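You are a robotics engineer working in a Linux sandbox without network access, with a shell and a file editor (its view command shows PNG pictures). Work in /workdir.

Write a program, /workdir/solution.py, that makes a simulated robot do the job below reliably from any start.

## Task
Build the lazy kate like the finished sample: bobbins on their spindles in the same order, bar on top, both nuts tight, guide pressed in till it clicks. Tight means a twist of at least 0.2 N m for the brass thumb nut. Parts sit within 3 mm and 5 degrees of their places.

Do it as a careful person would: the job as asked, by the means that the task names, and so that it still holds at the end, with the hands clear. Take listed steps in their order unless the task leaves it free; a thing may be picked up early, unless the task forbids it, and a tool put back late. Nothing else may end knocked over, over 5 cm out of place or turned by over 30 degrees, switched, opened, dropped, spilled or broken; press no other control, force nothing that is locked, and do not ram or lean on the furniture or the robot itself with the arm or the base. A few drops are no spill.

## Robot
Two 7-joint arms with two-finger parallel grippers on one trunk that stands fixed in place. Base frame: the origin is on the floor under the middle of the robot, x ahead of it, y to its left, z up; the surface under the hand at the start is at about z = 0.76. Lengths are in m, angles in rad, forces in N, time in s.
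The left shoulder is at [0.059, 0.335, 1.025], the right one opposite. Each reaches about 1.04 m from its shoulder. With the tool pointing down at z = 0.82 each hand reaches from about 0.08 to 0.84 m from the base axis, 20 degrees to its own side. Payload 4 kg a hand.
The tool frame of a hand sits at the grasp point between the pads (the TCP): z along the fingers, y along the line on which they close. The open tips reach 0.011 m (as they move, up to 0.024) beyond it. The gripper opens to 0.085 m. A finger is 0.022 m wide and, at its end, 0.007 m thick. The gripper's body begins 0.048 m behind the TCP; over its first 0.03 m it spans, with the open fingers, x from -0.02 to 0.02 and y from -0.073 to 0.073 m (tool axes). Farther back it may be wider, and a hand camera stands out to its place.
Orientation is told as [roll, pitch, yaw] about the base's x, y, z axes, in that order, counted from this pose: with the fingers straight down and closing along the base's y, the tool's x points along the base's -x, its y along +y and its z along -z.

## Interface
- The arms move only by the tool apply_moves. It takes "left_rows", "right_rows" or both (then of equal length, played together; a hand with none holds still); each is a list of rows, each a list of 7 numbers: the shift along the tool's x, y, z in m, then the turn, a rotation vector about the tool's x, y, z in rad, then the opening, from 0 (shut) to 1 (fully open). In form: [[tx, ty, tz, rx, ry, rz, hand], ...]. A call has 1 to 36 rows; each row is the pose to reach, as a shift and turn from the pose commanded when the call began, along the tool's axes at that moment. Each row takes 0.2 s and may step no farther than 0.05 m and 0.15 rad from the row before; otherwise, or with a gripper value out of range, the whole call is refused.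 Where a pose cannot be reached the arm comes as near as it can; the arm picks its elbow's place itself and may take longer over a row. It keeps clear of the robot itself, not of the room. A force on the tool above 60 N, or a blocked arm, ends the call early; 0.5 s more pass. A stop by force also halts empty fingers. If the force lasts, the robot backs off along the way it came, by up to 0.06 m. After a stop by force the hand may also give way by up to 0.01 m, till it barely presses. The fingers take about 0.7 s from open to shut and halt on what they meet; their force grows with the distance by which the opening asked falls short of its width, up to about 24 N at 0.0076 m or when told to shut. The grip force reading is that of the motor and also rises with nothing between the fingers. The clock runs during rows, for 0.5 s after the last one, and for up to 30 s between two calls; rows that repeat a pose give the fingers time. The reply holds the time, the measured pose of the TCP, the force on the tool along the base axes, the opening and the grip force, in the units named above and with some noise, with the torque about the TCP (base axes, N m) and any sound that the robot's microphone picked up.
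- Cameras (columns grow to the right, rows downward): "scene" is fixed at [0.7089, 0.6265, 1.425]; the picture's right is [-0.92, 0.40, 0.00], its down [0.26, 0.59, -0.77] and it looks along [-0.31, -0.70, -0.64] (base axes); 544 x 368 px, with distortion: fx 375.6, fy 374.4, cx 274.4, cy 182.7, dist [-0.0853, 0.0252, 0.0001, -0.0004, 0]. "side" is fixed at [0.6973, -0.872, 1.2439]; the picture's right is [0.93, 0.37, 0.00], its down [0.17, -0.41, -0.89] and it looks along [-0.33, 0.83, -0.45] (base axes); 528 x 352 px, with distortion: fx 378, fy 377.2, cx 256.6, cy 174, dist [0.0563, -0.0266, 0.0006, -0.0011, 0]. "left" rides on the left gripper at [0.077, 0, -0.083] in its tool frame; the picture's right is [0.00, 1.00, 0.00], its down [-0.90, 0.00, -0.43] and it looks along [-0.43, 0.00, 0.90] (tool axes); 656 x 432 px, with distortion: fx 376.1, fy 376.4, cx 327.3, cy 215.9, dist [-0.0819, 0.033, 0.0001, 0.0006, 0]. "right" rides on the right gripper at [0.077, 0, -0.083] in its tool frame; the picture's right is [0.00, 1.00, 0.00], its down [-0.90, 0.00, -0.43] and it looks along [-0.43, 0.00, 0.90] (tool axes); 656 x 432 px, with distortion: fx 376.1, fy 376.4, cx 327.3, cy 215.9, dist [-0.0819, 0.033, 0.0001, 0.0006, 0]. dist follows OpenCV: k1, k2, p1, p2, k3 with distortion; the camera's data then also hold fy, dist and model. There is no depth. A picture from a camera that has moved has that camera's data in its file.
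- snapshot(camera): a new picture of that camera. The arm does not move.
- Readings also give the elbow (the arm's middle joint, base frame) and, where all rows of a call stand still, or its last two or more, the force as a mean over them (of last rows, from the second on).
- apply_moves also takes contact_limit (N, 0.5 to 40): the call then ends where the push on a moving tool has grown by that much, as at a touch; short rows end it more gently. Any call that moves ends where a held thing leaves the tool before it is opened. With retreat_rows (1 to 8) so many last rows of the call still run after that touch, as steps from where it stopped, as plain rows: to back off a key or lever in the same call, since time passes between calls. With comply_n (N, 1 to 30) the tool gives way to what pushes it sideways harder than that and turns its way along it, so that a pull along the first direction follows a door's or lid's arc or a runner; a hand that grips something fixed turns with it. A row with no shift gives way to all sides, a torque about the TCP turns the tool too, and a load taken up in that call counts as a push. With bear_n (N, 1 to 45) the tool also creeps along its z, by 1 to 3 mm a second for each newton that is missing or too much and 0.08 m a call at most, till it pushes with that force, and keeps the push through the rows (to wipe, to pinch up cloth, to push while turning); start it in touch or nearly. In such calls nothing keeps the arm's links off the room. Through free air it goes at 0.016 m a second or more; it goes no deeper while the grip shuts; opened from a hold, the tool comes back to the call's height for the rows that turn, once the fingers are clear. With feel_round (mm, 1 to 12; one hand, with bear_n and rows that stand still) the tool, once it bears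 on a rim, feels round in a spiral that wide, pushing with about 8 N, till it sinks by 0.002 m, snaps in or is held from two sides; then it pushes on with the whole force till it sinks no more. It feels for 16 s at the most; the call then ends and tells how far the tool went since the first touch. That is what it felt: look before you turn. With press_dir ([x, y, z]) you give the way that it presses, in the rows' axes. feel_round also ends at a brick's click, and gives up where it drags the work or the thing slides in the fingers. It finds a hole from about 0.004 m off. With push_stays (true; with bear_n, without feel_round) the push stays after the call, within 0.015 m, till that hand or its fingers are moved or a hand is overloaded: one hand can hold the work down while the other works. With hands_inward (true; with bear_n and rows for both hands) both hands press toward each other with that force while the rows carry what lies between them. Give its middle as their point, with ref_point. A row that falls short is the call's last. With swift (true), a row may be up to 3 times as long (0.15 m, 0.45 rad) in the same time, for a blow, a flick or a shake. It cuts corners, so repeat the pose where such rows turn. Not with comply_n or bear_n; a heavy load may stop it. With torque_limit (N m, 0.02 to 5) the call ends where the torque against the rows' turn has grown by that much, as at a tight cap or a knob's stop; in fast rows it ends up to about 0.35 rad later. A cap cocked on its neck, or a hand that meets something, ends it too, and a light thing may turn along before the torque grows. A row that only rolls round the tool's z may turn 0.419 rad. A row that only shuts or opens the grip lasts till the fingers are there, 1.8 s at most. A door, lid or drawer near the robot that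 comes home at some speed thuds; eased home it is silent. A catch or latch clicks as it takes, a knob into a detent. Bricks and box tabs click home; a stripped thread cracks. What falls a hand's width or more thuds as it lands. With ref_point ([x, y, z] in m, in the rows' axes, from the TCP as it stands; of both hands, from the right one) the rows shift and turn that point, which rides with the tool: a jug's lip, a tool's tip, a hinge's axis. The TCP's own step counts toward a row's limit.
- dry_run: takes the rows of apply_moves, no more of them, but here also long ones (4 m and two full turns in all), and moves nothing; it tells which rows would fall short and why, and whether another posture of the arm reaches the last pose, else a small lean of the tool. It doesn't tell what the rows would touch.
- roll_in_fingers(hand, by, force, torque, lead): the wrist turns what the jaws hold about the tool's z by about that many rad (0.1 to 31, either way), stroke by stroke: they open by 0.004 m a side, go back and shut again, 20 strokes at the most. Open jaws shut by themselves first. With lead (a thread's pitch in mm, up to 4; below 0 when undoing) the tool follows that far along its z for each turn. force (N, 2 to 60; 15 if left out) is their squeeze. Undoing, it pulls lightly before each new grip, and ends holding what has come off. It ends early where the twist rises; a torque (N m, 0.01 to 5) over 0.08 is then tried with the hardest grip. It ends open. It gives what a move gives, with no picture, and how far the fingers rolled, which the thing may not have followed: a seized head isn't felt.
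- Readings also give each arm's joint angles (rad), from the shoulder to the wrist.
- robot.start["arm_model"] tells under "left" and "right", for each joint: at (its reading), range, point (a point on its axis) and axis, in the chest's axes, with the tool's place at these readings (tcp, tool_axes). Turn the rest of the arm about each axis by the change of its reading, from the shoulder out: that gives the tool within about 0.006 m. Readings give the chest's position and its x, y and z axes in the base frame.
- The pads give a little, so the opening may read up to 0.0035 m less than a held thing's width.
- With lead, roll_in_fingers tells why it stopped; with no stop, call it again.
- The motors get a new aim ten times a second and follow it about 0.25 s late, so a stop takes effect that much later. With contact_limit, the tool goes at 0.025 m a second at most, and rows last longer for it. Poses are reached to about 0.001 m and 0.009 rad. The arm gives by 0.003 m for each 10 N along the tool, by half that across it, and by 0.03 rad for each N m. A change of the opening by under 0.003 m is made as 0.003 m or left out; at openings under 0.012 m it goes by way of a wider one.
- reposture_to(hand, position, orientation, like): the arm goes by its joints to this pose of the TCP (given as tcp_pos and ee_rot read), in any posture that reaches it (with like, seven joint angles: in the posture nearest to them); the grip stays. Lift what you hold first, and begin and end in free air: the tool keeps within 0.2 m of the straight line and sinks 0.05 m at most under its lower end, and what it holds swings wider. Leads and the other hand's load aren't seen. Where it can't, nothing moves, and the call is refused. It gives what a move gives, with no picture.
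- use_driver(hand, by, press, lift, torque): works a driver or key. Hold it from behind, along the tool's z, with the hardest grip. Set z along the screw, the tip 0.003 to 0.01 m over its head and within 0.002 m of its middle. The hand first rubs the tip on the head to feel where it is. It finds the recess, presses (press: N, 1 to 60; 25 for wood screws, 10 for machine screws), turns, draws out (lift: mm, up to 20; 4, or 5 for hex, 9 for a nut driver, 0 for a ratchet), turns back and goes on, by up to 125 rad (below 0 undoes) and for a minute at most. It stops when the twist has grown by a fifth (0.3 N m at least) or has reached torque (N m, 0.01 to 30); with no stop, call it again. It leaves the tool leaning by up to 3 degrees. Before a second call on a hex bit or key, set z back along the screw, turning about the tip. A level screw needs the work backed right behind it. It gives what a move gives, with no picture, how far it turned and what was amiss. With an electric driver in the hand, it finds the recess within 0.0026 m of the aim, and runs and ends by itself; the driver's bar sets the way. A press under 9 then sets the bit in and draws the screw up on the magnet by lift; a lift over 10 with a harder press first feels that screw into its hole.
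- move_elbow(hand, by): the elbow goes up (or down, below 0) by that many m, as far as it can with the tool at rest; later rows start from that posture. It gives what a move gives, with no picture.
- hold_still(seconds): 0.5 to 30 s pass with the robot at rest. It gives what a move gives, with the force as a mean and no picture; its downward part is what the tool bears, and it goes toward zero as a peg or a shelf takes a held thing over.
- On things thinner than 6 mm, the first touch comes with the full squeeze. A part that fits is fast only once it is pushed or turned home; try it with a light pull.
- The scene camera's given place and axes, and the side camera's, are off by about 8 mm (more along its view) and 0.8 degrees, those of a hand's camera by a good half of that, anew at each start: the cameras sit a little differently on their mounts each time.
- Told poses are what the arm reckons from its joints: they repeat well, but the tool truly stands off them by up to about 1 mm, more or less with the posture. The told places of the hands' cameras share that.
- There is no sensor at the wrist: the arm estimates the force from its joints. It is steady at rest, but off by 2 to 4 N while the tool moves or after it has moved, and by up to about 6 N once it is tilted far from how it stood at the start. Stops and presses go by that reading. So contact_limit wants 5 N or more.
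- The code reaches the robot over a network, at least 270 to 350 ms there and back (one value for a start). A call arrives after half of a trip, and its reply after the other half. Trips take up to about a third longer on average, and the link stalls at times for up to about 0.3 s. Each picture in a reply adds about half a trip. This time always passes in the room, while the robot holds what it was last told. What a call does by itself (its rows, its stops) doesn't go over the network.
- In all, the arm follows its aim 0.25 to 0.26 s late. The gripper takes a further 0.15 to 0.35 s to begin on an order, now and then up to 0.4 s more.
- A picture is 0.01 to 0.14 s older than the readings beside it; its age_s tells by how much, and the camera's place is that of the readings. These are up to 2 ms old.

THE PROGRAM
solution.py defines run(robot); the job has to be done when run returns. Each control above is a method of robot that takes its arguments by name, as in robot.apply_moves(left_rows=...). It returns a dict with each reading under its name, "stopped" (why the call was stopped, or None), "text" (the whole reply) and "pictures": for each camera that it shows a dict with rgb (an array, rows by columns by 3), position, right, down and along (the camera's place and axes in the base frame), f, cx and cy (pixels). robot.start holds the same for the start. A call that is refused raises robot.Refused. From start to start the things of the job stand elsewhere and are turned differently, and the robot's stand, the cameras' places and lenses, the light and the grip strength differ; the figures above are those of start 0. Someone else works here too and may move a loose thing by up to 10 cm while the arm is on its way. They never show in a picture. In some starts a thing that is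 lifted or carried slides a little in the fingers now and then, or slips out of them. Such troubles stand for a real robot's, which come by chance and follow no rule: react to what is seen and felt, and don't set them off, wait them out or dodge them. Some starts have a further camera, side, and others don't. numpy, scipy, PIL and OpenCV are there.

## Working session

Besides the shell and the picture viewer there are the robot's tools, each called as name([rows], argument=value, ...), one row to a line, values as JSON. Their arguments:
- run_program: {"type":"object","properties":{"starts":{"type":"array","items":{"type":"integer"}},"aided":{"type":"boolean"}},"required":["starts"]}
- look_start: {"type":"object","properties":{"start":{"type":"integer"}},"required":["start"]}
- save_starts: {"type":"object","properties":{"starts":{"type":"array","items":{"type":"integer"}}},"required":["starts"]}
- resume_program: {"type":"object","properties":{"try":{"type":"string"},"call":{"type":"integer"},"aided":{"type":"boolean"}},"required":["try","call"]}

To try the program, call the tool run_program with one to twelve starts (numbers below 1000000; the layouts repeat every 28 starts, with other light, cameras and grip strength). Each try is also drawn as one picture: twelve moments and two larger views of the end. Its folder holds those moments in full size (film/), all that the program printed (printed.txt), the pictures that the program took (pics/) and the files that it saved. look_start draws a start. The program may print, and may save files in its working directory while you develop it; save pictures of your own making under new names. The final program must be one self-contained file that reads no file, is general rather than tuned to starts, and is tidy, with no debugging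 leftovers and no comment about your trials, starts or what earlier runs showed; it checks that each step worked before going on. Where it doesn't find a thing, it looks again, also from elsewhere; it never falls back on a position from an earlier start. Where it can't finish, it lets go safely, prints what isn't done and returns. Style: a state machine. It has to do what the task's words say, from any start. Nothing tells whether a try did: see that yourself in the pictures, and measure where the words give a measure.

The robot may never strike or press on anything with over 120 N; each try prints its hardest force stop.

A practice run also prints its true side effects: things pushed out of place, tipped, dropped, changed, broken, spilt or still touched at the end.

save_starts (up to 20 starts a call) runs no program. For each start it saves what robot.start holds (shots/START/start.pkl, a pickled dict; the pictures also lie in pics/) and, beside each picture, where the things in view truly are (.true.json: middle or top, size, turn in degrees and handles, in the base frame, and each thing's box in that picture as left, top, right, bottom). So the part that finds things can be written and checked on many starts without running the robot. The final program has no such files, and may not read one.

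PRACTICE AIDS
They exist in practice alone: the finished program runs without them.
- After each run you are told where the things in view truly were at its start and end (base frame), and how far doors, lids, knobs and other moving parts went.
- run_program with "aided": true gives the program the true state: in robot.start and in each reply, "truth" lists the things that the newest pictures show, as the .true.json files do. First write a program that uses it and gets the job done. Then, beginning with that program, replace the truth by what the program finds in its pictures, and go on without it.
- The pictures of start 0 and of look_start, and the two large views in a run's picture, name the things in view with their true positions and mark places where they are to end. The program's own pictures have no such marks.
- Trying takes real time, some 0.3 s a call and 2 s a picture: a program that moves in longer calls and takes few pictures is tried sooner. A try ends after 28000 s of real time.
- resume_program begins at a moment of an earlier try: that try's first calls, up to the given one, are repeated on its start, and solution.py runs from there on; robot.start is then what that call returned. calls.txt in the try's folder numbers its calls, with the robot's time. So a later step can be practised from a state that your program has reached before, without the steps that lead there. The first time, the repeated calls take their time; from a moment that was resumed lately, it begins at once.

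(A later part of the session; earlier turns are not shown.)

```bash
cd /workdir; cut -c1-175 runs/020_start0/log.txt | grep -v -e ' pick ' -e ' dry ' | sed -n 6,140p | sed 's/tilt 0.[0-9]* az/az/; s/ share / /'
```

```text
[38 72s] SURVEY right spindle
[64 106s]     stock bas (0.7,0.4,0.0) | sam (0.9,0.4,0.0) | sta (-0.7,0.7,0.4) | bob (-0.4,1.0,-0.2) | bob (-0.1,0.2,0.2) | bob (-0.3,-0.0,0.1) | bar (-0.4,-0.4,-1.3) | spi (0
[65 106s]    plan right spindle left cost 0.2 from [0.6274 0.3033 0.8403] az -0.26 -> -1.34
[84 163s]    held spindle [19, 20, 21] 0.97 n38 moved (-1.1,0.3,0.0) rot [-0.0, -0.01, -0.0] err(-0.6,0.0,0.1) tilt 0/0.3
[87 169s]    insert -> release left 0.3
[91 173s]    check spindle [22, 23] 0.00 n0 moved (0.0,0.0,0.0) err(-0.8,0.2,0.7) tilt 0/0.1
[105 193s]    check spindle [24, 25, 26, 27] 0.97 n103 moved (0.2,0.3,-0.8) err(-0.6,0.6,-0.1) tilt 0/0.2
[106 193s]    plan middle spindle left cost 0.1 from [0.6421 0.2552 0.84  ] az -0.26 -> -0.56
[122 231s]    held spindle [29, 30, 31] 0.97 n39 moved (0.3,-0.1,0.0) rot [-0.0, -0.004, -0.0] err(-1.3,-0.3,-0.4) tilt 0/0.3
[126 238s]    insert -> release left -0.3
[130 242s]    check spindle [32, 33] 0.00 n0 moved (0.0,0.0,0.0) err(-0.5,0.2,0.3) tilt 0/0.1
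[144 262s]    check spindle [34, 35, 36, 37] 0.97 n134 moved (0.2,0.6,0.1) err(-0.3,0.8,0.4) tilt 0/0.1
[147 273s]    reposture_to left {'hand': 'left'} p [0.4397, 0.4497, 1.0996] F [-1.2, -0.6, -2.1] M [0.1, -0.32, 0.2] w 0.0852   
[148 273s]    plan left spindle right cost 0.4 from [0.6571 0.2074 0.8401] az 0.79 -> 1.27
[166 317s]    held spindle [39, 40, 41] 0.95 n55 moved (-0.0,-0.2,-0.0) rot [0.0, 0.002, 0.0] err(0.2,0.2,0.6) tilt 0/0.1
[171 326s]    insert -> release left 0.2
[175 330s]    check spindle [42, 43] 0.00 n0 moved (0.0,0.0,0.0) err(0.3,0.4,-0.6) tilt 0/0.1
[178 351s]    reposture_to left {'hand': 'left'} p [0.4398, 0.4503, 1.1] F [-1.0, 0.0, -2.7] M [-0.06, -0.3, 0.14] w 0.0852   
[190 366s]    check spindle [44, 45, 46, 47] 0.98 n112 moved (-0.1,-0.3,0.1) err(0.3,0.1,-0.5) tilt 0/0.1
[191 366s]    plan right bobbin right cost 1.5 from [0.4677 0.305  0.8091] az 1.05 -> -0.89
[210 407s]    held bobbin [49, 50, 51] 0.81 n102 moved (0.3,0.1,0.4) rot [-0.0, 0.005, -0.0] err(0.5,0.8,0.1) tilt 0/0.3
[212 416s]    insert -> release left 30.4
[216 420s]    check base [53] 0.76 n89 moved (0.1,1.7,2.7) err(0.9,1.9,0.0) tilt 0/0.1
[216 420s]    check bobbin [52, 53] 0.80 n40 moved (-1.0,0.7,-0.4) err(0.4,0.8,-1.0) tilt 0/0.4
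[219 431s]    plan middle bobbin right cost 1.1 from [0.4839 0.2082 0.8092] az 1.05 -> 0.92
[236 463s]    held bobbin [55, 56, 57] 0.97 n91 moved (0.2,-0.0,0.2) rot [0.001, 0.001, 0.001] err(0.5,-0.0,0.1) tilt 0/0.4
[238 472s]    insert -> release left 15.2
[242 476s]    check bobbin [58, 59] 0.77 n29 moved (0.4,0.0,0.5) err(0.7,0.2,0.0) tilt 0/0.4
[245 487s]    plan left bobbin right cost 1.0 from [0.4956 0.078  0.8088] az 0.79 -> 1.14
[262 516s]    held bobbin [61, 62, 63] 0.87 n105 moved (0.8,-1.4,-0.5) rot [-0.014, -0.01, -0.005] err(1.3,-1.6,-1.4) tilt 0/1.1
[265 527s]    insert -> release left 15.2
[269 531s]    check bobbin [64, 65] 0.90 n41 moved (-0.3,0.6,0.2) err(1.3,-0.4,0.7) tilt 0/0.3
[274 543s]    plan top bar left cost 0.8 from [ 0.4836 -0.3484  0.7657] az -1.57 -> -1.57
[292 581s]    held bar [67, 68, 69] 0.84 n316 moved (-0.6,0.2,0.1) rot [-0.003, -0.009, -0.002] err(-0.6,0.7,0.5) tilt 0/0.4
[297 590s]    insert -> release left 0.2
[300 594s]    check base [70] 0.54 n206 moved (0.4,0.3,0.1) err(0.1,0.9,0.0) tilt 0/0.1
[300 594s]    check base [70] 0.55 n206 moved (0.4,0.3,0.1) err(0.1,0.9,0.0) tilt 0/0.1
[301 594s]    check base [71] 0.43 n210 moved (1.2,-0.2,-0.1) err(0.9,0.4,0.0) tilt 0/0.3
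[301 594s]    check base [71] 0.44 n210 moved (1.2,-0.2,-0.1) err(0.9,0.4,0.0) tilt 0/0.3
[301 594s]    check bar [70, 71] 0.73 n163 moved (1.2,-0.1,0.7) err(0.3,0.4,0.6) tilt 0/2.0
[306 607s]    plan right nut right cost 0.4 from [ 0.4623 -0.038   0.7683] az 0.26 -> 0.64
[322 638s]    held nut [73, 74, 75] 0.84 n139 moved (-0.5,0.3,-0.0) rot [0.002, -0.043, 0.001] err(0.7,-0.1,0.4) tilt 0/2.2
[327 646s]    insert -> release left 0.4
[331 650s]    check nut [76, 77] 0.99 n236 moved (-0.1,0.1,0.2) err(1.0,0.2,0.2) tilt 0/0.5
[331 650s] FASTEN right nut
[341 671s]    call right {'torque_limit': 0.35} p [0.633, -0.1768, 0.9461] F [-1.0, 0.6, -1.2] M [-0.12, -0.1, 0.11] w 0.0267 stopped in row 7 (): the torque grew by the amoun
[349 694s]    call right {'torque_limit': 0.35} p [0.6332, -0.1768, 0.9453] F [-2.5, 1.4, -1.1] M [-0.17, -0.54, 0.09] w 0.0267 stopped in row 7 (): the torque grew by the amo
[361 730s]    call right {'torque_limit': 0.35} p [0.6332, -0.1769, 0.944] F [-1.4, 1.4, -1.4] M [-0.19, -0.17, 0.02] w 0.0267 stopped in row 7 (): the torque grew by the amou
[401 867s]    call right {'torque_limit': 0.35} p [0.6338, -0.1738, 0.9396] F [-1.8, 0.1, -0.6] M [-0.27, -0.22, -0.05] w 0.0264 stopped in row 17 d): the torque grew by the a
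[405 881s]    call right {'torque_limit': 0.35} p [0.634, -0.1737, 0.9399] F [-0.5, 0.2, 0.0] M [-0.26, -0.18, -0.03] w 0.0261 stopped in row 18 d): the torque grew by the amo
[410 891s]    plan left nut left cost 0.4 from [ 0.513  -0.1779  0.7683] az -0.26 -> -0.65
[419 911s]    call left {} p [0.509, -0.1761, 0.8351] F [0.6, -0.3, -1.1] M [0.1, 0.0, 0.08] w 0.0 stopped in row 5 (: the held thing left the tool;   
[419 911s] RECOVER left nut
[421 915s] SURVEY left nut
[461 967s]     stock bas (-0.3,0.4,0.0) | sam (0.7,0.3,0.0) | sta (-0.2,1.2,0.4) | nut (0.5,0.4,0.2) | gui (-0.3,0.9,-0.7) [0, 0, 0]
[462 967s]    plan left nut left cost 0.4 from [ 0.5115 -0.1776  0.7682] az -0.52 -> -0.67
[481 1009s]    held nut [92, 93, 94] 0.94 n171 moved (-0.6,0.1,0.4) rot [0.002, -0.038, 0.001] err(-1.0,0.1,1.2) tilt 0/2.6
[486 1016s]    call left {'contact_limit': 7} p [0.6317, 0.0583, 0.9524] F [-0.4, 0.3, -1.1] M [0.09, 0.12, 0.17] w 0.0267 stopped in row 5 (: the force on the tool changed   
[487 1019s]    call left {'bear_n': 10, 'feel_round': 4} p [0.6307, 0.0577, 0.9457] F [1.3, 0.1, 0.1] M [-0.01, 0.27, 0.16] w 0.0267 stopped in row 10 ): it sank and bears aga
left_tcp_pos: [0.6307, 0.0577, 0.9457]
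left_ee_rot: [0.001, 0.396, 2.471]
left_contact_force: [1.3, 0.1, 0.1]
left_mean force: [-1.49, 1.14, 3.87]
left_moment: [-0.01, 0.27, 0.16]
left_gripper_width: 0.0267
left_grasp_force: 23.9
left_joint angles: [0.255, 0.613, -0.225, 1.435, 0.045, 0.723, 0.227]
left_elbow: [0.2939, 0.2748, 1.3698]
right_tcp_pos: [0.6037, -0.0612, 1.079]
right_ee_rot:  
[488 1020s]    insert -> release left 0.3
[492 1024s]    check nut [95, 96] 0.97 n188 moved (-0.9,-0.2,1.4) err(-1.3,0.0,1.0) tilt 0/0.4
[492 1024s] FASTEN left nut
[555 1229s]    call left {'torque_limit': 0.35} p [0.6331, 0.0563, 0.9401] F [0.5, -0.5, -0.5] M [-0.14, 0.04, 0.2] w 0.0267 stopped in row 13 ): the torque grew by the amount
[559 1238s]    call left {'torque_limit': 0.35} p [0.6333, 0.0533, 0.9391] F [-0.3, -0.3, -1.3] M [0.1, 0.01, 0.19] w 0.0264 stopped in row 3 (: the torque grew by the amount 
[564 1250s]    plan thread guide right cost 0.9 from [0.5637 0.2229 0.7873] az 0.79 -> 0.50
[577 1279s]    line_up base [98] 0.49 n73 moved (0.1,0.1,0.3) err(-0.8,0.2,0.0) tilt 0/0.2
[577 1279s]    line_up base [98] 0.45 n73 moved (0.9,-0.1,1.0) err(0.1,-0.2,0.0) tilt 0/0.1
[583 1290s]    held guide [98, 99, 100] 0.81 n115 moved (-1.6,-0.2,0.8) rot [0.001, -0.018, 0.001] err(-0.3,0.5,-0.3) tilt 1/1.4
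[588 1298s]    call right {'contact_limit': 7} p [0.575, -0.0613, 0.8338] F [-0.6, 2.8, -0.3] M [-0.41, -0.02, -0.39] w 0.0189 stopped in row 5 (): the force on the tool chang
[589 1300s]    insert -> line_up left 31.8
[590 1300s]    line_up base [101] 0.42 n73 moved (0.4,0.6,0.5) err(-0.4,0.6,0.0) tilt 0/0.1
[590 1300s]    line_up base [101] 0.42 n73 moved (1.0,0.3,1.2) err(0.1,0.2,0.0) tilt 0/0.2
[596 1309s]    held guide [101, 102, 103] 0.75 n106 moved (0.9,0.0,0.6) rot [-0.002, -0.006, -0.001] err(-0.9,0.3,0.6) tilt 0/0.5
[601 1317s]    insert -> press left 1.9
[601 1317s] PRESS thread guide
[602 1321s]    call right {'bear_n': 30} p [0.5755, -0.0608, 0.8152] F [-7.9, -3.9, 29.5] M [-0.47, 0.03, -0.22] w 0.0189  snap 
[605 1325s]    check base [104] 0.40 n107 moved (0.6,0.6,0.6) err(-0.3,0.7,0.0) tilt 0/0.1
[605 1325s]    check base [104] 0.46 n107 moved (1.1,0.7,0.9) err(0.2,0.6,0.0) tilt 0/0.1
[606 1325s]    check guide [104, 105] 0.74 n127 moved (-0.5,0.3,-1.3) err(-0.8,0.3,-1.0) tilt 0/0.8
[606 1325s] FINISH thread guide
[610 1339s] END []
```

```bash
cd /workdir; ls; wc -l dev/*.py; cat dev/build.sh; ls runs | tail -8
```

```text
__pycache__
dev
pics
runs
shots
solution.py
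start0
tmp
tools.py
   31 dev/base0.py
   20 dev/exp1.py
   29 dev/geo.py
   40 dev/lib.py
   12 dev/mont.py
   12 dev/mont2.py
  113 dev/p1_core.py
  167 dev/p2_shapes.py
  262 dev/p3_vision.py
  166 dev/p4_arm.py
  194 dev/p5_plan.py
  215 dev/p6_bench.py
  367 dev/p7_task.py
    8 dev/show.py
    8 dev/showseat.py
  132 dev/z_log.py
 1776 total
#!/bin/bash
# build.sh [final] [extra file]
cd /workdir
cat dev/p[1-9]_*.py > solution.py
if [ "$1" != final ]; then
  echo; echo "STATES = $(sed -n '/# -------- states/,/^def run/p' dev/p7_task.py | grep -oP '^    def \K\w+' | grep -v -e seated_pose -e in_view | python -c 'import sys; print(sys.stdin.read().split())')" >> solution.py
  cat dev/z_log.py $2 >> solution.py
fi
python -m py_compile solution.py && wc -l solution.py
017_start28
018_start28
019_start0
019_start27
019_start30
019_start4
020_start0
020_start30
```

```bash
cd /workdir; cat dev/p1_core.py dev/p2_shapes.py
```

```text
"""Builds the lazy kate: spindles, bobbins, top bar, thumb nuts and thread guide."""
import functools
import itertools
from collections import namedtuple

import cv2
import numpy as np
from scipy.spatial.transform import Rotation

# ---------------------------------------------------------------- dimensions (m)

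TABLE = 0.760
BOARD = 0.0295
POST, STUD = 0.1075, 0.1345
PITCH, STUD_SPAN, GUIDE_AHEAD = 0.068, 0.115, 0.058
STAND = 0.032
THREAD_PITCH, NUT_TRAVEL = 0.001, 0.006

FULL_OPENING = 0.085
UPPER_ARM, FOREARM, WRIST_TO_TCP = 0.4207, 0.3145, 0.3095
CAMERA_PLACE, CAMERA_PITCH = np.array([0.077, 0.0, -0.083]), 0.445

UP = np.array([0.0, 0.0, 1.0])

Pose = namedtuple("Pose", "p R")


class StepFailed(Exception):
    """A step did not have the effect that it should have."""


# ---------------------------------------------------------------- geometry

def norm(v):
    return np.linalg.norm(v, axis=-1)


def unit(v):
    return v / np.maximum(norm(v), 1e-12)[..., None]


def wrap(angle):
    return (angle + np.pi) % (2 * np.pi) - np.pi


def turn(vector):
    return Rotation.from_rotvec(vector).as_matrix()


def turn_of(R):
    return Rotation.from_matrix(R).as_rotvec()


def heading(angle):
    return np.array([np.cos(angle), np.sin(angle), 0.0])


def bearing(v):
    return float(np.arctan2(v[1], v[0]))


def at_height(p, z):
    return np.array([p[0], p[1], z])


def to_world(pose, points):
    return pose.p + np.asarray(points) @ pose.R.T


def to_local(pose, points):
    return (points - pose.p) @ pose.R


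def compose(a, b):
    return Pose(to_world(a, b.p), a.R @ b.R)


def inverse(a):
    return Pose(-a.p @ a.R, a.R.T)


def shifted(pose, shift):
    return Pose(pose.p + shift, pose.R)


def nudged(pose, twist):
    return Pose(pose.p + twist[:3], turn(twist[3:]) @ pose.R)


def turned_about(pose, point, vector):
    R = turn(vector)
    return Pose(point + R @ (pose.p - point), R @ pose.R)


def tool_axes(azimuth, tilt):
    """Fingers pointing down and, by tilt, towards azimuth; jaws level, camera on the upper side."""
    ahead = heading(azimuth)
    x = np.cos(tilt) * ahead + np.sin(tilt) * UP
    z = np.sin(tilt) * ahead - np.cos(tilt) * UP
    return np.column_stack([x, np.cross(z, x), z])


def between(a, b, step, angle_step):
    """Poses after a up to b, evenly spaced."""
    w = turn_of(b.R @ a.R.T)
    n = max(1, int(np.ceil(max(norm(b.p - a.p) / step, norm(w) / angle_step))))
    return [Pose(a.p + (b.p - a.p) * k / n, turn(w * k / n) @ a.R) for k in range(1, n + 1)]


def along_route(route, step, angle_step):
    return [pose for a, b in zip(route, route[1:]) for pose in between(a, b, step, angle_step)]


# ---------------------------------------------------------------- shapes

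CLOTH, DARK, PINE, BEECH = (70, 78, 100), (60, 35, 20), (240, 212, 160), (220, 188, 130)
BROWN, CREAM, BRASS, WHITE = (175, 115, 80), (245, 232, 210), (215, 180, 70), (235, 232, 228)
STEEL, DULL_BRASS, UNKNOWN = (170, 165, 160), (145, 110, 40), (np.nan, np.nan, np.nan)


class Solid:
    """A box, or a cylinder along z, in the axes of the thing that it belongs to."""

    def __init__(self, low, high, colour, is_round):
        self.centre, self.half = np.add(high, low) / 2, np.abs(np.subtract(high, low)) / 2
        self.colour, self.is_round = np.array(colour, float), is_round

    def moved(self, shift):
        return Solid(self.centre - self.half + shift, self.centre + self.half + shift, self.colour, self.is_round)

    def distance(self, points):
        q = np.abs(points - self.centre)
        if self.is_round:
            q = np.stack([np.hypot(q[..., 0], q[..., 1]), q[..., 2]], -1) - self.half[1:]
        else:
            q = q - self.half
        return norm(np.maximum(q, 0.0)) + np.minimum(q.max(-1), 0.0)

    def entry(self, origin, rays):
        """How far each ray (a column) runs before it enters; inf where it misses."""
        o = origin - self.centre
        with np.errstate(all="ignore"):
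            a, b = (-self.half - o)[:, None] / rays, (self.half - o)[:, None] / rays
            near, far = np.minimum(a, b), np.maximum(a, b)
            if self.is_round:
                across = rays[0] ** 2 + rays[1] ** 2
                middle = -(o[:2] @ rays[:2]) / across
                span = np.sqrt(middle ** 2 - (o[:2] @ o[:2] - self.half[0] ** 2) / across)
                near[0], far[0] = middle - span, middle + span
            near, far = near.max(0), far.min(0)
            return np.where((near <= far) & (near > 0), near, np.inf)

    def edges(self, eye, spacing):
        """Points and directions on every line that may show as an outline from the eye."""
        def line(middle, axis):
            n = int(np.clip(2 * self.half[axis] / spacing, 1, 24))
            along = np.eye(3)[axis]
            return middle + np.outer((2 * np.arange(n) + 1 - n) / n * self.half[axis], along), np.tile(along, (n, 1))

        if self.is_round:
            r, offset = self.half[0], eye - self.centre
            angles = np.linspace(0, 2 * np.pi, int(np.clip(2 * np.pi * r / spacing, 16, 48)), endpoint=False)
            ring = np.stack([np.cos(angles), np.sin(angles), 0 * angles], 1)
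            ends = (-1, 1) if self.half[2] > 1e-4 else (0,)
            lines = [(r * ring + end * self.half[2] * UP, np.cross(UP, ring)) for end in ends]
            if norm(offset[:2]) > r and len(ends) > 1:
                graze = np.arccos(r / norm(offset[:2]))
                lines += [line(r * heading(bearing(offset) + side * graze), 2) for side in (-1, 1)]
        elif self.half[2] > 1e-4:
            lines = [line(self.half * np.roll([0, a, b], axis), axis)
                     for axis in range(3) for a in (-1, 1) for b in (-1, 1)]
        else:
            lines = [line(self.half * np.eye(3)[1 - axis] * side, axis) for axis in range(2) for side in (-1, 1)]
        return np.vstack([p for p, _ in lines]) + self.centre, np.vstack([d for _, d in lines])

    def surface(self, spacing):
        ticks = [np.linspace(-1, 1, int(np.ceil(2 * h / spacing)) + 1) for h in self.half]
        grid = np.stack(np.meshgrid(*ticks), -1).reshape(-1, 3)
        grid = grid[np.abs(grid).max(1) == 1]
        if self.is_round:
            grid[:, :2] = unit(grid[:, :2]) * np.abs(grid[:, :2]).max(1, keepdims=True)
        return self.centre + grid * self.half


def block(x, y, z, colour=UNKNOWN):
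    return Solid(*zip(x, y, z), colour, False)


def slab(x, y, thickness, colour):
    """A board whose top alone has a known colour, as its sides may lie in any shade."""
    return [block(x, y, (-1e-4, 0.0), colour), block(x, y, (-thickness, -1e-4))]


def rod(radius, z, colour=UNKNOWN, x=0.0, y=0.0):
    return Solid((x - radius, y - radius, z[0]), (x + radius, y + radius, z[1]), colour, True)


def hole(radius, z, x=0.0, y=0.0):
    return rod(radius, (z - 5e-5, z + 5e-5), DARK, x, y)


SLOTS = (-PITCH, 0.0, PITCH)
STUDS = (-STUD_SPAN, STUD_SPAN)
STAND_SLOTS = (-0.075, -0.025, 0.025, 0.075)
FRAME = [*slab((-0.078, 0.035), (-0.13, 0.13), 0.025, PINE), *[rod(0.0091, (0.0, POST), BEECH, y=y) for y in STUDS]]
SHAPES = {
    "base": [*FRAME, *[rod(0.003, (POST, STUD), STEEL, y=y) for y in STUDS],
             *[hole(0.0048, 0.0, y=y) for y in SLOTS], hole(0.0048, 0.0, x=-GUIDE_AHEAD)],
    "sample": [*FRAME, rod(0.0095, (0.0, 0.04), WHITE, x=-GUIDE_AHEAD),
               block((-0.013, 0.013), (-0.13, 0.13), (POST, POST + 0.014), BROWN),
               *[rod(0.0135, (POST + 0.014, POST + 0.03), BRASS, y=y) for y in STUDS],
               block((0.0, 0.025), (-0.075, 0.075), (POST + 0.014, 0.16)),
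               *[rod(0.026, (0.0, 0.098), y=y) for y in SLOTS]],
    "stand": slab((-0.025, 0.025), (-0.095, 0.095), STAND, BROWN),
    "spindle": [rod(0.005, (-0.0715, 0.03), BEECH), rod(0.005, (0.03, 0.0715), PINE), rod(0.003, (-0.074, 0.074), BEECH)],
    "bobbin": [rod(0.026, (0.039, 0.049), CREAM), rod(0.026, (-0.049, -0.039), CREAM),
               rod(0.0235, (-0.039, 0.039)), hole(0.006, 0.049), hole(0.006, -0.049)],
    "bar": [block((-0.013, 0.013), (-0.13, 0.13), (-0.007, 0.007), BROWN),
            *[hole(0.006, z, y=y) for y in SLOTS for z in (-0.007, 0.007)],
            *[hole(0.0038, z, y=y) for y in STUDS for z in (-0.007, 0.007)]],
    "nut": [rod(0.0133, (0.0078, 0.008), BRASS), rod(0.0133, (-0.004, 0.0078), DULL_BRASS),
            rod(0.008, (-0.008, -0.004), DULL_BRASS), hole(0.003, 0.008), hole(0.003, -0.008)],
    "guide": [rod(0.0095, (0.012, 0.028), WHITE), rod(0.0095, (-0.012, 0.001), WHITE),
              rod(0.006, (0.001, 0.012), WHITE), rod(0.005, (-0.026, -0.012), BRASS),
              rod(0.003, (-0.028, -0.026), BRASS)],
}


def finger_reach(width):
    """How far the fingertips stand beyond the TCP."""
    return 0.024 + 0.057 * (np.sqrt(1 - (width / 0.114 - 0.1) ** 2) - 0.995)


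def gripper_shape(width):
    tip, gap = finger_reach(width), width / 2
    shape = [block((-0.02, 0.02), (-0.037, 0.037), (-0.105, -0.048)), rod(0.0375, (-0.14, -0.105)),
             rod(0.046, (-WRIST_TO_TCP, -0.14)), block((-0.055, -0.035), (-0.018, 0.018), (-0.125, -0.085)),
             block((0.062, 0.097), (-0.02, 0.02), (-0.125, -0.088)),
             block((0.04, 0.08), (-0.045, 0.045), (-0.165, -0.14))]
    for side in (-1, 1):
        shape += [block((-0.011, 0.011), (side * gap, side * (gap + 0.0075)), (tip - 0.02, tip)),
                  block((-0.011, 0.011), (side * gap, side * (gap + 0.0125)), (tip - 0.0375, tip - 0.02)),
                  block((-0.0135, 0.0135), (side * gap, side * (gap + 0.03)), (tip - 0.06, tip - 0.033)),
                  block((-0.0195, 0.0195), (side * 0.012, side * (0.062 + width / 6)), (-0.09, -0.044))]
    return shape


class Thing:
    """Something with a shape and a place."""

    def __init__(self, kind, pose, solids=None):
        self.kind, self.pose = kind, pose
        self.solids = solids or SHAPES[kind]
        self.centres, halves = np.array([[solid.centre, solid.half] for solid in self.solids]).swapaxes(0, 1)
        self.radii, self.radius = norm(halves), norm(np.abs(self.centres) + halves).max()
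        self.thread = None

    def at(self, pose):
        return Thing(self.kind, pose, self.solids)

    def distance(self, points):
        local = to_local(self.pose, points)
        return np.min([s.distance(local) for s in self.solids], axis=0)


def first_hit(things, eye, rays):
    """For each ray the number of the solid that it meets first (-1 for none), and its colour."""
    depth, number, count = np.full(len(rays), np.inf), np.full(len(rays), -1), 0
    for thing in things:
        origin, local = to_local(thing.pose, eye), thing.pose.R.T @ rays.T
        offsets = thing.centres - origin
        aside = norm(offsets) ** 2 - np.maximum((offsets @ local).max(1), 0.0) ** 2
        for i in np.flatnonzero(aside < thing.radii ** 2):
            entry = thing.solids[i].entry(origin, local)
            number[entry < depth] = count + i
            depth = np.minimum(depth, entry)
        count += len(thing.solids)
    return number, np.array([solid.colour for thing in things for solid in thing.solids] + [CLOTH])[number]
```

```bash
cd /workdir; cat dev/p3_vision.py
```

```text
# ---------------------------------------------------------------- pictures

Outline = namedtuple("Outline", "points outward contrast")
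Match = namedtuple("Match", "view outline edge normal found")
Fit = namedtuple("Fit", "pose share witnesses points")
BLOOM = 0.8
WORK_AREA = ((0.36, 0.90), (-0.66, 0.72))
UPRIGHT, LYING = np.eye(3), turn([0.0, np.pi / 2, 0.0])


def hue_part(difference, share):
    """A difference of colours less that share of its grey, which changes with glare and shade."""
    return difference - share * difference.mean(-1, keepdims=True)


def outline_of(thing, eye, others, pixel):
    """The thing's colour edges as they show from the eye; pixel is the angle that one pixel spans."""
    spacing = 3 * pixel * norm(thing.pose.p - eye)
    lines = {i: solid.edges(to_local(thing.pose, eye), spacing)
             for i, solid in enumerate(thing.solids) if np.isfinite(solid.colour[0])}
    owner = np.concatenate([np.full(len(points), i) for i, (points, _) in lines.items()])
    points, directions = (np.vstack(field) for field in zip(*lines.values()))
    rays = unit(to_world(thing.pose, points) - eye)
    across = unit(np.cross(rays, directions @ thing.pose.R.T))
    number, colour = first_hit([thing, *others], eye, np.vstack([rays - 0.6 * pixel * across,
                                                                 rays + 0.6 * pixel * across]))
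    mine, colour = number.reshape(2, -1) == owner, colour.reshape(2, -1, 3)
    sign = np.where(mine[0], 1.0, -1.0)[:, None]
    difference = sign * (colour[0] - colour[1])
    keep = (mine[0] != mine[1]) & (np.nan_to_num(norm(hue_part(difference, 0.7))) > 40)
    return Outline(points[keep], (sign * across)[keep], difference[keep])


class View:
    """One picture of a hand camera, freed of distortion."""

    def __init__(self, picture, mount_error, gripper):
        self.K = np.array([[picture["f"], 0, picture["cx"]], [0, picture["fy"], picture["cy"]], [0, 0, 1.0]])
        self.rgb = cv2.undistort(np.asarray(picture["rgb"]), self.K, np.array(picture["dist"], float))
        self.rgb = self.rgb.astype(np.float32)
        u, _, vt = np.linalg.svd(np.column_stack([picture["right"], picture["down"], picture["along"]]))
        self.told = Pose(np.array(picture["position"], float), u @ vt)
        self.mount_error, self.gripper = mount_error, gripper
        self.pixel, self.slack = 1 / self.K[0, 0], 0.001

    @property
    def camera(self):
        return compose(self.told, Pose(self.mount_error[:3], turn(self.mount_error[3:])))

    def project(self, points):
        q = to_local(self.camera, points) @ self.K.T
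        return q[..., :2] / np.maximum(q[..., 2:], 1e-6)

    def contains(self, uv, margin=2):
        return ((uv >= margin) & (uv < np.array(self.rgb.shape[1::-1]) - 1 - margin)).all(-1)

    def sample(self, uv):
        uv = np.clip(uv, -9, 9999).astype(np.float32)
        return cv2.remap(self.rgb, uv[..., 0], uv[..., 1], cv2.INTER_LINEAR, borderMode=cv2.BORDER_REPLICATE)

    def uncovered(self):
        """Where the picture is not filled by the hand's own fingers."""
        mask = np.ones(self.rgb.shape[:2], np.uint8)
        for solid in self.gripper.solids:
            points = to_world(self.gripper.pose, solid.surface(0.01))
            points = points[to_local(self.camera, points)[:, 2] > 0.02]
            if len(points) > 2:
                cv2.fillConvexPoly(mask, cv2.convexHull(self.project(points).astype(np.int32)), 0)
        return cv2.erode(mask, np.ones((15, 15), np.uint8), borderValue=0)

    def outline(self, thing, others):
        outline = outline_of(thing, self.camera.p, [self.gripper, *others], self.pixel)
        seen = self.contains(self.project(to_world(thing.pose, outline.points)))
        return Outline(*[field[seen] for field in outline])

    def find_edges(self, pose, outline, reach):
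        """Searches across the outline for the nearest strong edges of the right contrast."""
        uv = self.project(to_world(pose, outline.points))
        normal = unit((outline.outward @ self.camera.R)[:, :2])
        steps = np.arange(-reach - 1.0, reach + 1.1, 0.5)
        along = np.array([-1.5, 0.0, 1.5])[:, None, None, None] * (normal[:, ::-1] * [1, -1])[:, None]
        grid = (uv[:, None] + steps[:, None] * normal[:, None] + along).reshape(-1, len(steps), 2)
        weights = np.stack([unit(hue_part(outline.contrast, 0.5)), 1.3 * unit(hue_part(outline.contrast, 1.0))], -1)
        level = self.sample(grid).reshape(3, len(uv), -1, 3) @ weights
        slopes = (level[:, :, :-2] - level[:, :, 2:]).max(-1)
        slope = slopes.mean(0)
        a, b, c = slope[:, :-2], slope[:, 1:-1], slope[:, 2:]
        offset = steps[2:-2] + 0.25 * (a - c) / np.minimum(a - 2 * b + c, -1e-6)
        straight = slopes.min(0)[:, 1:-1] > 0.45 * b
        merit = np.where((b >= a) & (b > c) & straight & (b > 7), b, 0) * np.exp(-(steps[2:-2] / (reach + 1)) ** 2)
        best = np.arange(len(uv)), merit.argmax(1)
        found = merit[best] > 0
        return Match(self, outline, uv + np.where(found, offset[best], 0)[:, None] * normal, normal, found)


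def on_table(shift=0.02, yaw=0.2, height=0.0003, lean=0.001):
    """Spread of the six ways in which a thing at rest may be off its assumed place."""
    return np.diag([shift, shift, height, lean, lean, yaw])


def outlines(thing, views, others):
    """The views that show the thing, each with its outline."""
    shown = []
    for view in views:
        offset = to_local(view.camera, thing.pose.p)
        if offset[2] > 0.02 and view.contains(view.project(thing.pose.p), -thing.radius / view.pixel / norm(offset)):
            shown.append((view, view.outline(thing, others)))
    return [(view, outline) for view, outline in shown if len(outline.points) >= 8]


def match(thing, views, others, reach):
    return [view.find_edges(thing.pose, outline, reach) for view, outline in outlines(thing, views, others)]


def misfit(pose, m):
    """Pixels by which the outline misses each found edge, their change with the thing's pose, and the bright side."""
    points, normal, camera = to_world(pose, m.outline.points[m.found]), m.normal[m.found], m.view.camera
    q = to_local(camera, points)
    slope = np.column_stack([normal, -(normal * q[:, :2]).sum(1) / q[:, 2]]) / (m.view.pixel * q[:, 2:]) @ camera.R.T
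    return (((m.view.project(points) - m.edge[m.found]) * normal).sum(1),
            np.hstack([slope, np.cross(points - pose.p, slope)]), np.sign(m.outline.contrast[m.found].sum(1)))


def improve(x, misses, scale):
    """A few robust Gauss-Newton steps on the misfits of some views, in each of which bright things may bloom."""
    for _ in range(5):
        stiffness, pull = np.eye(len(x)), -x
        for miss, change, bright in misses(x):
            weight = 1 / (1 + (miss / scale) ** 2) ** 2 / (0.1 + len(miss) / 200)
            bloom = weight * bright / np.sqrt(weight.sum() + BLOOM ** -2)
            weighted = change.T * weight - np.outer(change.T @ bloom, bloom)
            stiffness, pull = stiffness + weighted @ change, pull - weighted @ miss
        x = x + np.linalg.solve(stiffness, pull)
    return x


def judge(pose, matches, misfits):
    """The share of the outline that is borne out, where views that bear out little count less."""
    good = np.array([(np.abs(miss) < 1.2).sum() for miss, _, _ in misfits])
    points = np.array([len(m.found) for m in matches])
    witness = good > 0.45 * points
    weight = np.where(witness | (len(matches) < 3), 1.0, 0.5)
    return Fit(pose, weight @ good / max(30, weight @ points), int(witness.sum()), points.sum())


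def fit(thing, views, others, freedom, reaches=(6, 4, 3, 2)):
    """Moves the thing's outline onto the pictures' edges, along the columns of freedom and by each view's slack."""
    shown = outlines(thing, views, others)
    common = np.hstack([freedom, np.zeros((6, 3 * len(shown)))])
    ways = {view: common.copy() for view, _ in shown}
    for i, view in enumerate(ways if len(shown) > 1 else ()):
        ways[view][:3, 6 + 3 * i:9 + 3 * i] = view.slack * np.eye(3)

    def place(x, way=common):
        return nudged(thing.pose, way @ x)

    def misses(x):
        for m in matches:
            miss, change, bright = misfit(place(x, ways[m.view]), m)
            yield miss, change @ ways[m.view], bright

    x = drawn_at = np.zeros(common.shape[1])
    for reach in reaches:
        if norm(common @ (x - drawn_at) * [1, 1, 1, 0.1, 0.1, 0.1]) > 0.003:
            shown, drawn_at = outlines(thing.at(place(x)), ways, others), x
        matches = [view.find_edges(place(x, ways[view]), outline, reach) for view, outline in shown]
        if sum(m.found.sum() for m in matches) < 8:
            return Fit(thing.pose, 0.0, 0, sum(len(m.found) for m in matches))
        x = improve(x, misses, 0.6 * reach)
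    return judge(place(x), matches, misses(x))


def candidates(kind, resting, level, views, area, count):
    """Likely places of a thing at rest, from its outline in the plane of that level."""
    thing = Thing(kind, resting)
    cell = 0.0035 if thing.radius > 0.09 else 0.002
    xs, ys = (np.arange(low, high, cell) for low, high in area)
    plane = np.stack([*np.meshgrid(xs, ys, indexing="ij"), np.full((len(xs), len(ys)), level)], -1)
    weights = unit(hue_part(SHAPES[kind][0].colour - CLOTH, 0.5)).astype(np.float32)
    field, looks = np.zeros((*plane.shape[:2], 2), np.float32), np.zeros(plane.shape[:2], np.float32)
    for view in views:
        uv = view.project(plane).astype(np.float32)
        seen = cv2.remap(view.uncovered, uv, None, cv2.INTER_NEAREST)
        flat = cv2.GaussianBlur(cv2.remap(cv2.blur(view.rgb @ weights, (2, 2)), uv, None, cv2.INTER_LINEAR), (0, 0), 0.8)
        slope = np.stack(np.gradient(flat), -1)
        field += slope / (norm(slope)[..., None] + 6) * seen[..., None]
        looks += seen
    field /= looks[..., None] + 0.7

    outline = outline_of(thing, resting.p + 3 * UP, [], 0.0003)
    points = to_world(resting, outline.points)
    near = np.abs(points[:, 2] - level) < 0.011
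    points = (points - resting.p)[near]
    inward = (-outline.outward * np.sign(outline.contrast @ weights)[:, None])[near]
    half = int(norm(points[:, :2]).max() / cell) + 2
    is_round = thing.solids[0].is_round and resting.R[2, 2] ** 2 > 0.5
    span = np.pi if kind in ("base", "sample", "guide", "nut") else np.pi / 2
    yaws = [0.0] if is_round else np.arange(-span, span, min(2.2 / half, 0.2))
    padded = cv2.copyMakeBorder(field, half, half, half, half, cv2.BORDER_CONSTANT)
    best, best_yaw = np.zeros(looks.shape), np.zeros(looks.shape)
    for yaw in yaws:
        R = turn(yaw * UP)
        cells = np.round(points @ R[:2].T / cell).astype(int) + half
        pattern = np.zeros((2 * half + 1, 2 * half + 1, 2), np.float32)
        np.add.at(pattern, tuple(cells.T), inward @ R[:2].T / len(points))
        score = cv2.matchTemplate(padded, pattern, cv2.TM_CCORR)
        best_yaw[score > best] = yaw
        best = np.maximum(best, score)
    peaks = np.argwhere((best == cv2.dilate(best, np.ones((9, 9), np.uint8))) & (best > 0.12))
    peaks = sorted(map(tuple, peaks), key=lambda peak: -best[peak])[:count]
    return [Pose(at_height(plane[peak], resting.p[2]), turn(best_yaw[peak] * UP) @ resting.R) for peak in peaks]


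def fit_singly(base, views):
    """The base fitted in each view by itself, for cameras whose mounts are not known well."""
    return [fit(base, [view], [], on_table(height=0.008, lean=0.01), (14, 10, 7, 3, 2)) for view in views]


def calibrate(mount_error, base, views):
    """Finds how the camera sits on its mount from views of the base; gives the fit of the base."""
    spread, freedom = np.array([0.004, 0.004, 0.006, 0.008, 0.008, 0.008]), on_table(height=0.0007)

    def place(x):
        mount_error[:] = spread * x[:6]
        return nudged(base.pose, freedom @ x[6:])

    def misses(x):
        pose = place(x)
        for m in matches:
            miss, change, bright = misfit(pose, m)
            shift, spin = change[:, :3], change[:, 3:] + np.cross(pose.p - m.view.camera.p, change[:, :3])
            by_mount = -np.hstack([shift @ m.view.told.R, spin @ m.view.told.R]) * spread
            yield miss, np.hstack([by_mount, change @ freedom]), bright

    matches = [m for view, found in zip(views, fit_singly(base, views)) if found.share > 0.6
               for m in match(base.at(found.pose), [view], [], 2)]
    if len(matches) < 2:
        return Fit(base.pose, 0.0, 0, 0)
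    x = improve(np.append(mount_error / spread, np.zeros(6)), misses, 30.0)
    for scale, reach in ((3.0, 5), (2.0, 3), (1.2, 2), (0.8, 2)):
        x = improve(x, misses, scale)
        matches = match(base.at(place(x)), views, [], reach)
    return judge(place(x), matches, misses(x))


def thread_colour(pose, views, others):
    """Share of red, green and blue in the thread of a bobbin that stands or lies there."""
    bobbin, samples = Thing("bobbin", pose), []
    for view in views:
        aims = to_world(pose, bobbin.solids[2].surface(0.008) * [0.7, 0.7, 0.8])
        number, _ = first_hit([bobbin, view.gripper, *others], view.camera.p, unit(aims - view.camera.p))
        uv = view.project(aims)
        uv = uv[(number == 2) & view.contains(uv)]
        if len(uv):
            samples.append(view.sample(uv[None])[0])
    if sum(map(len, samples)) < 15:
        return None
    colours = np.vstack(samples)
    return np.median(colours / (colours.sum(1, keepdims=True) + 1), axis=0)
```

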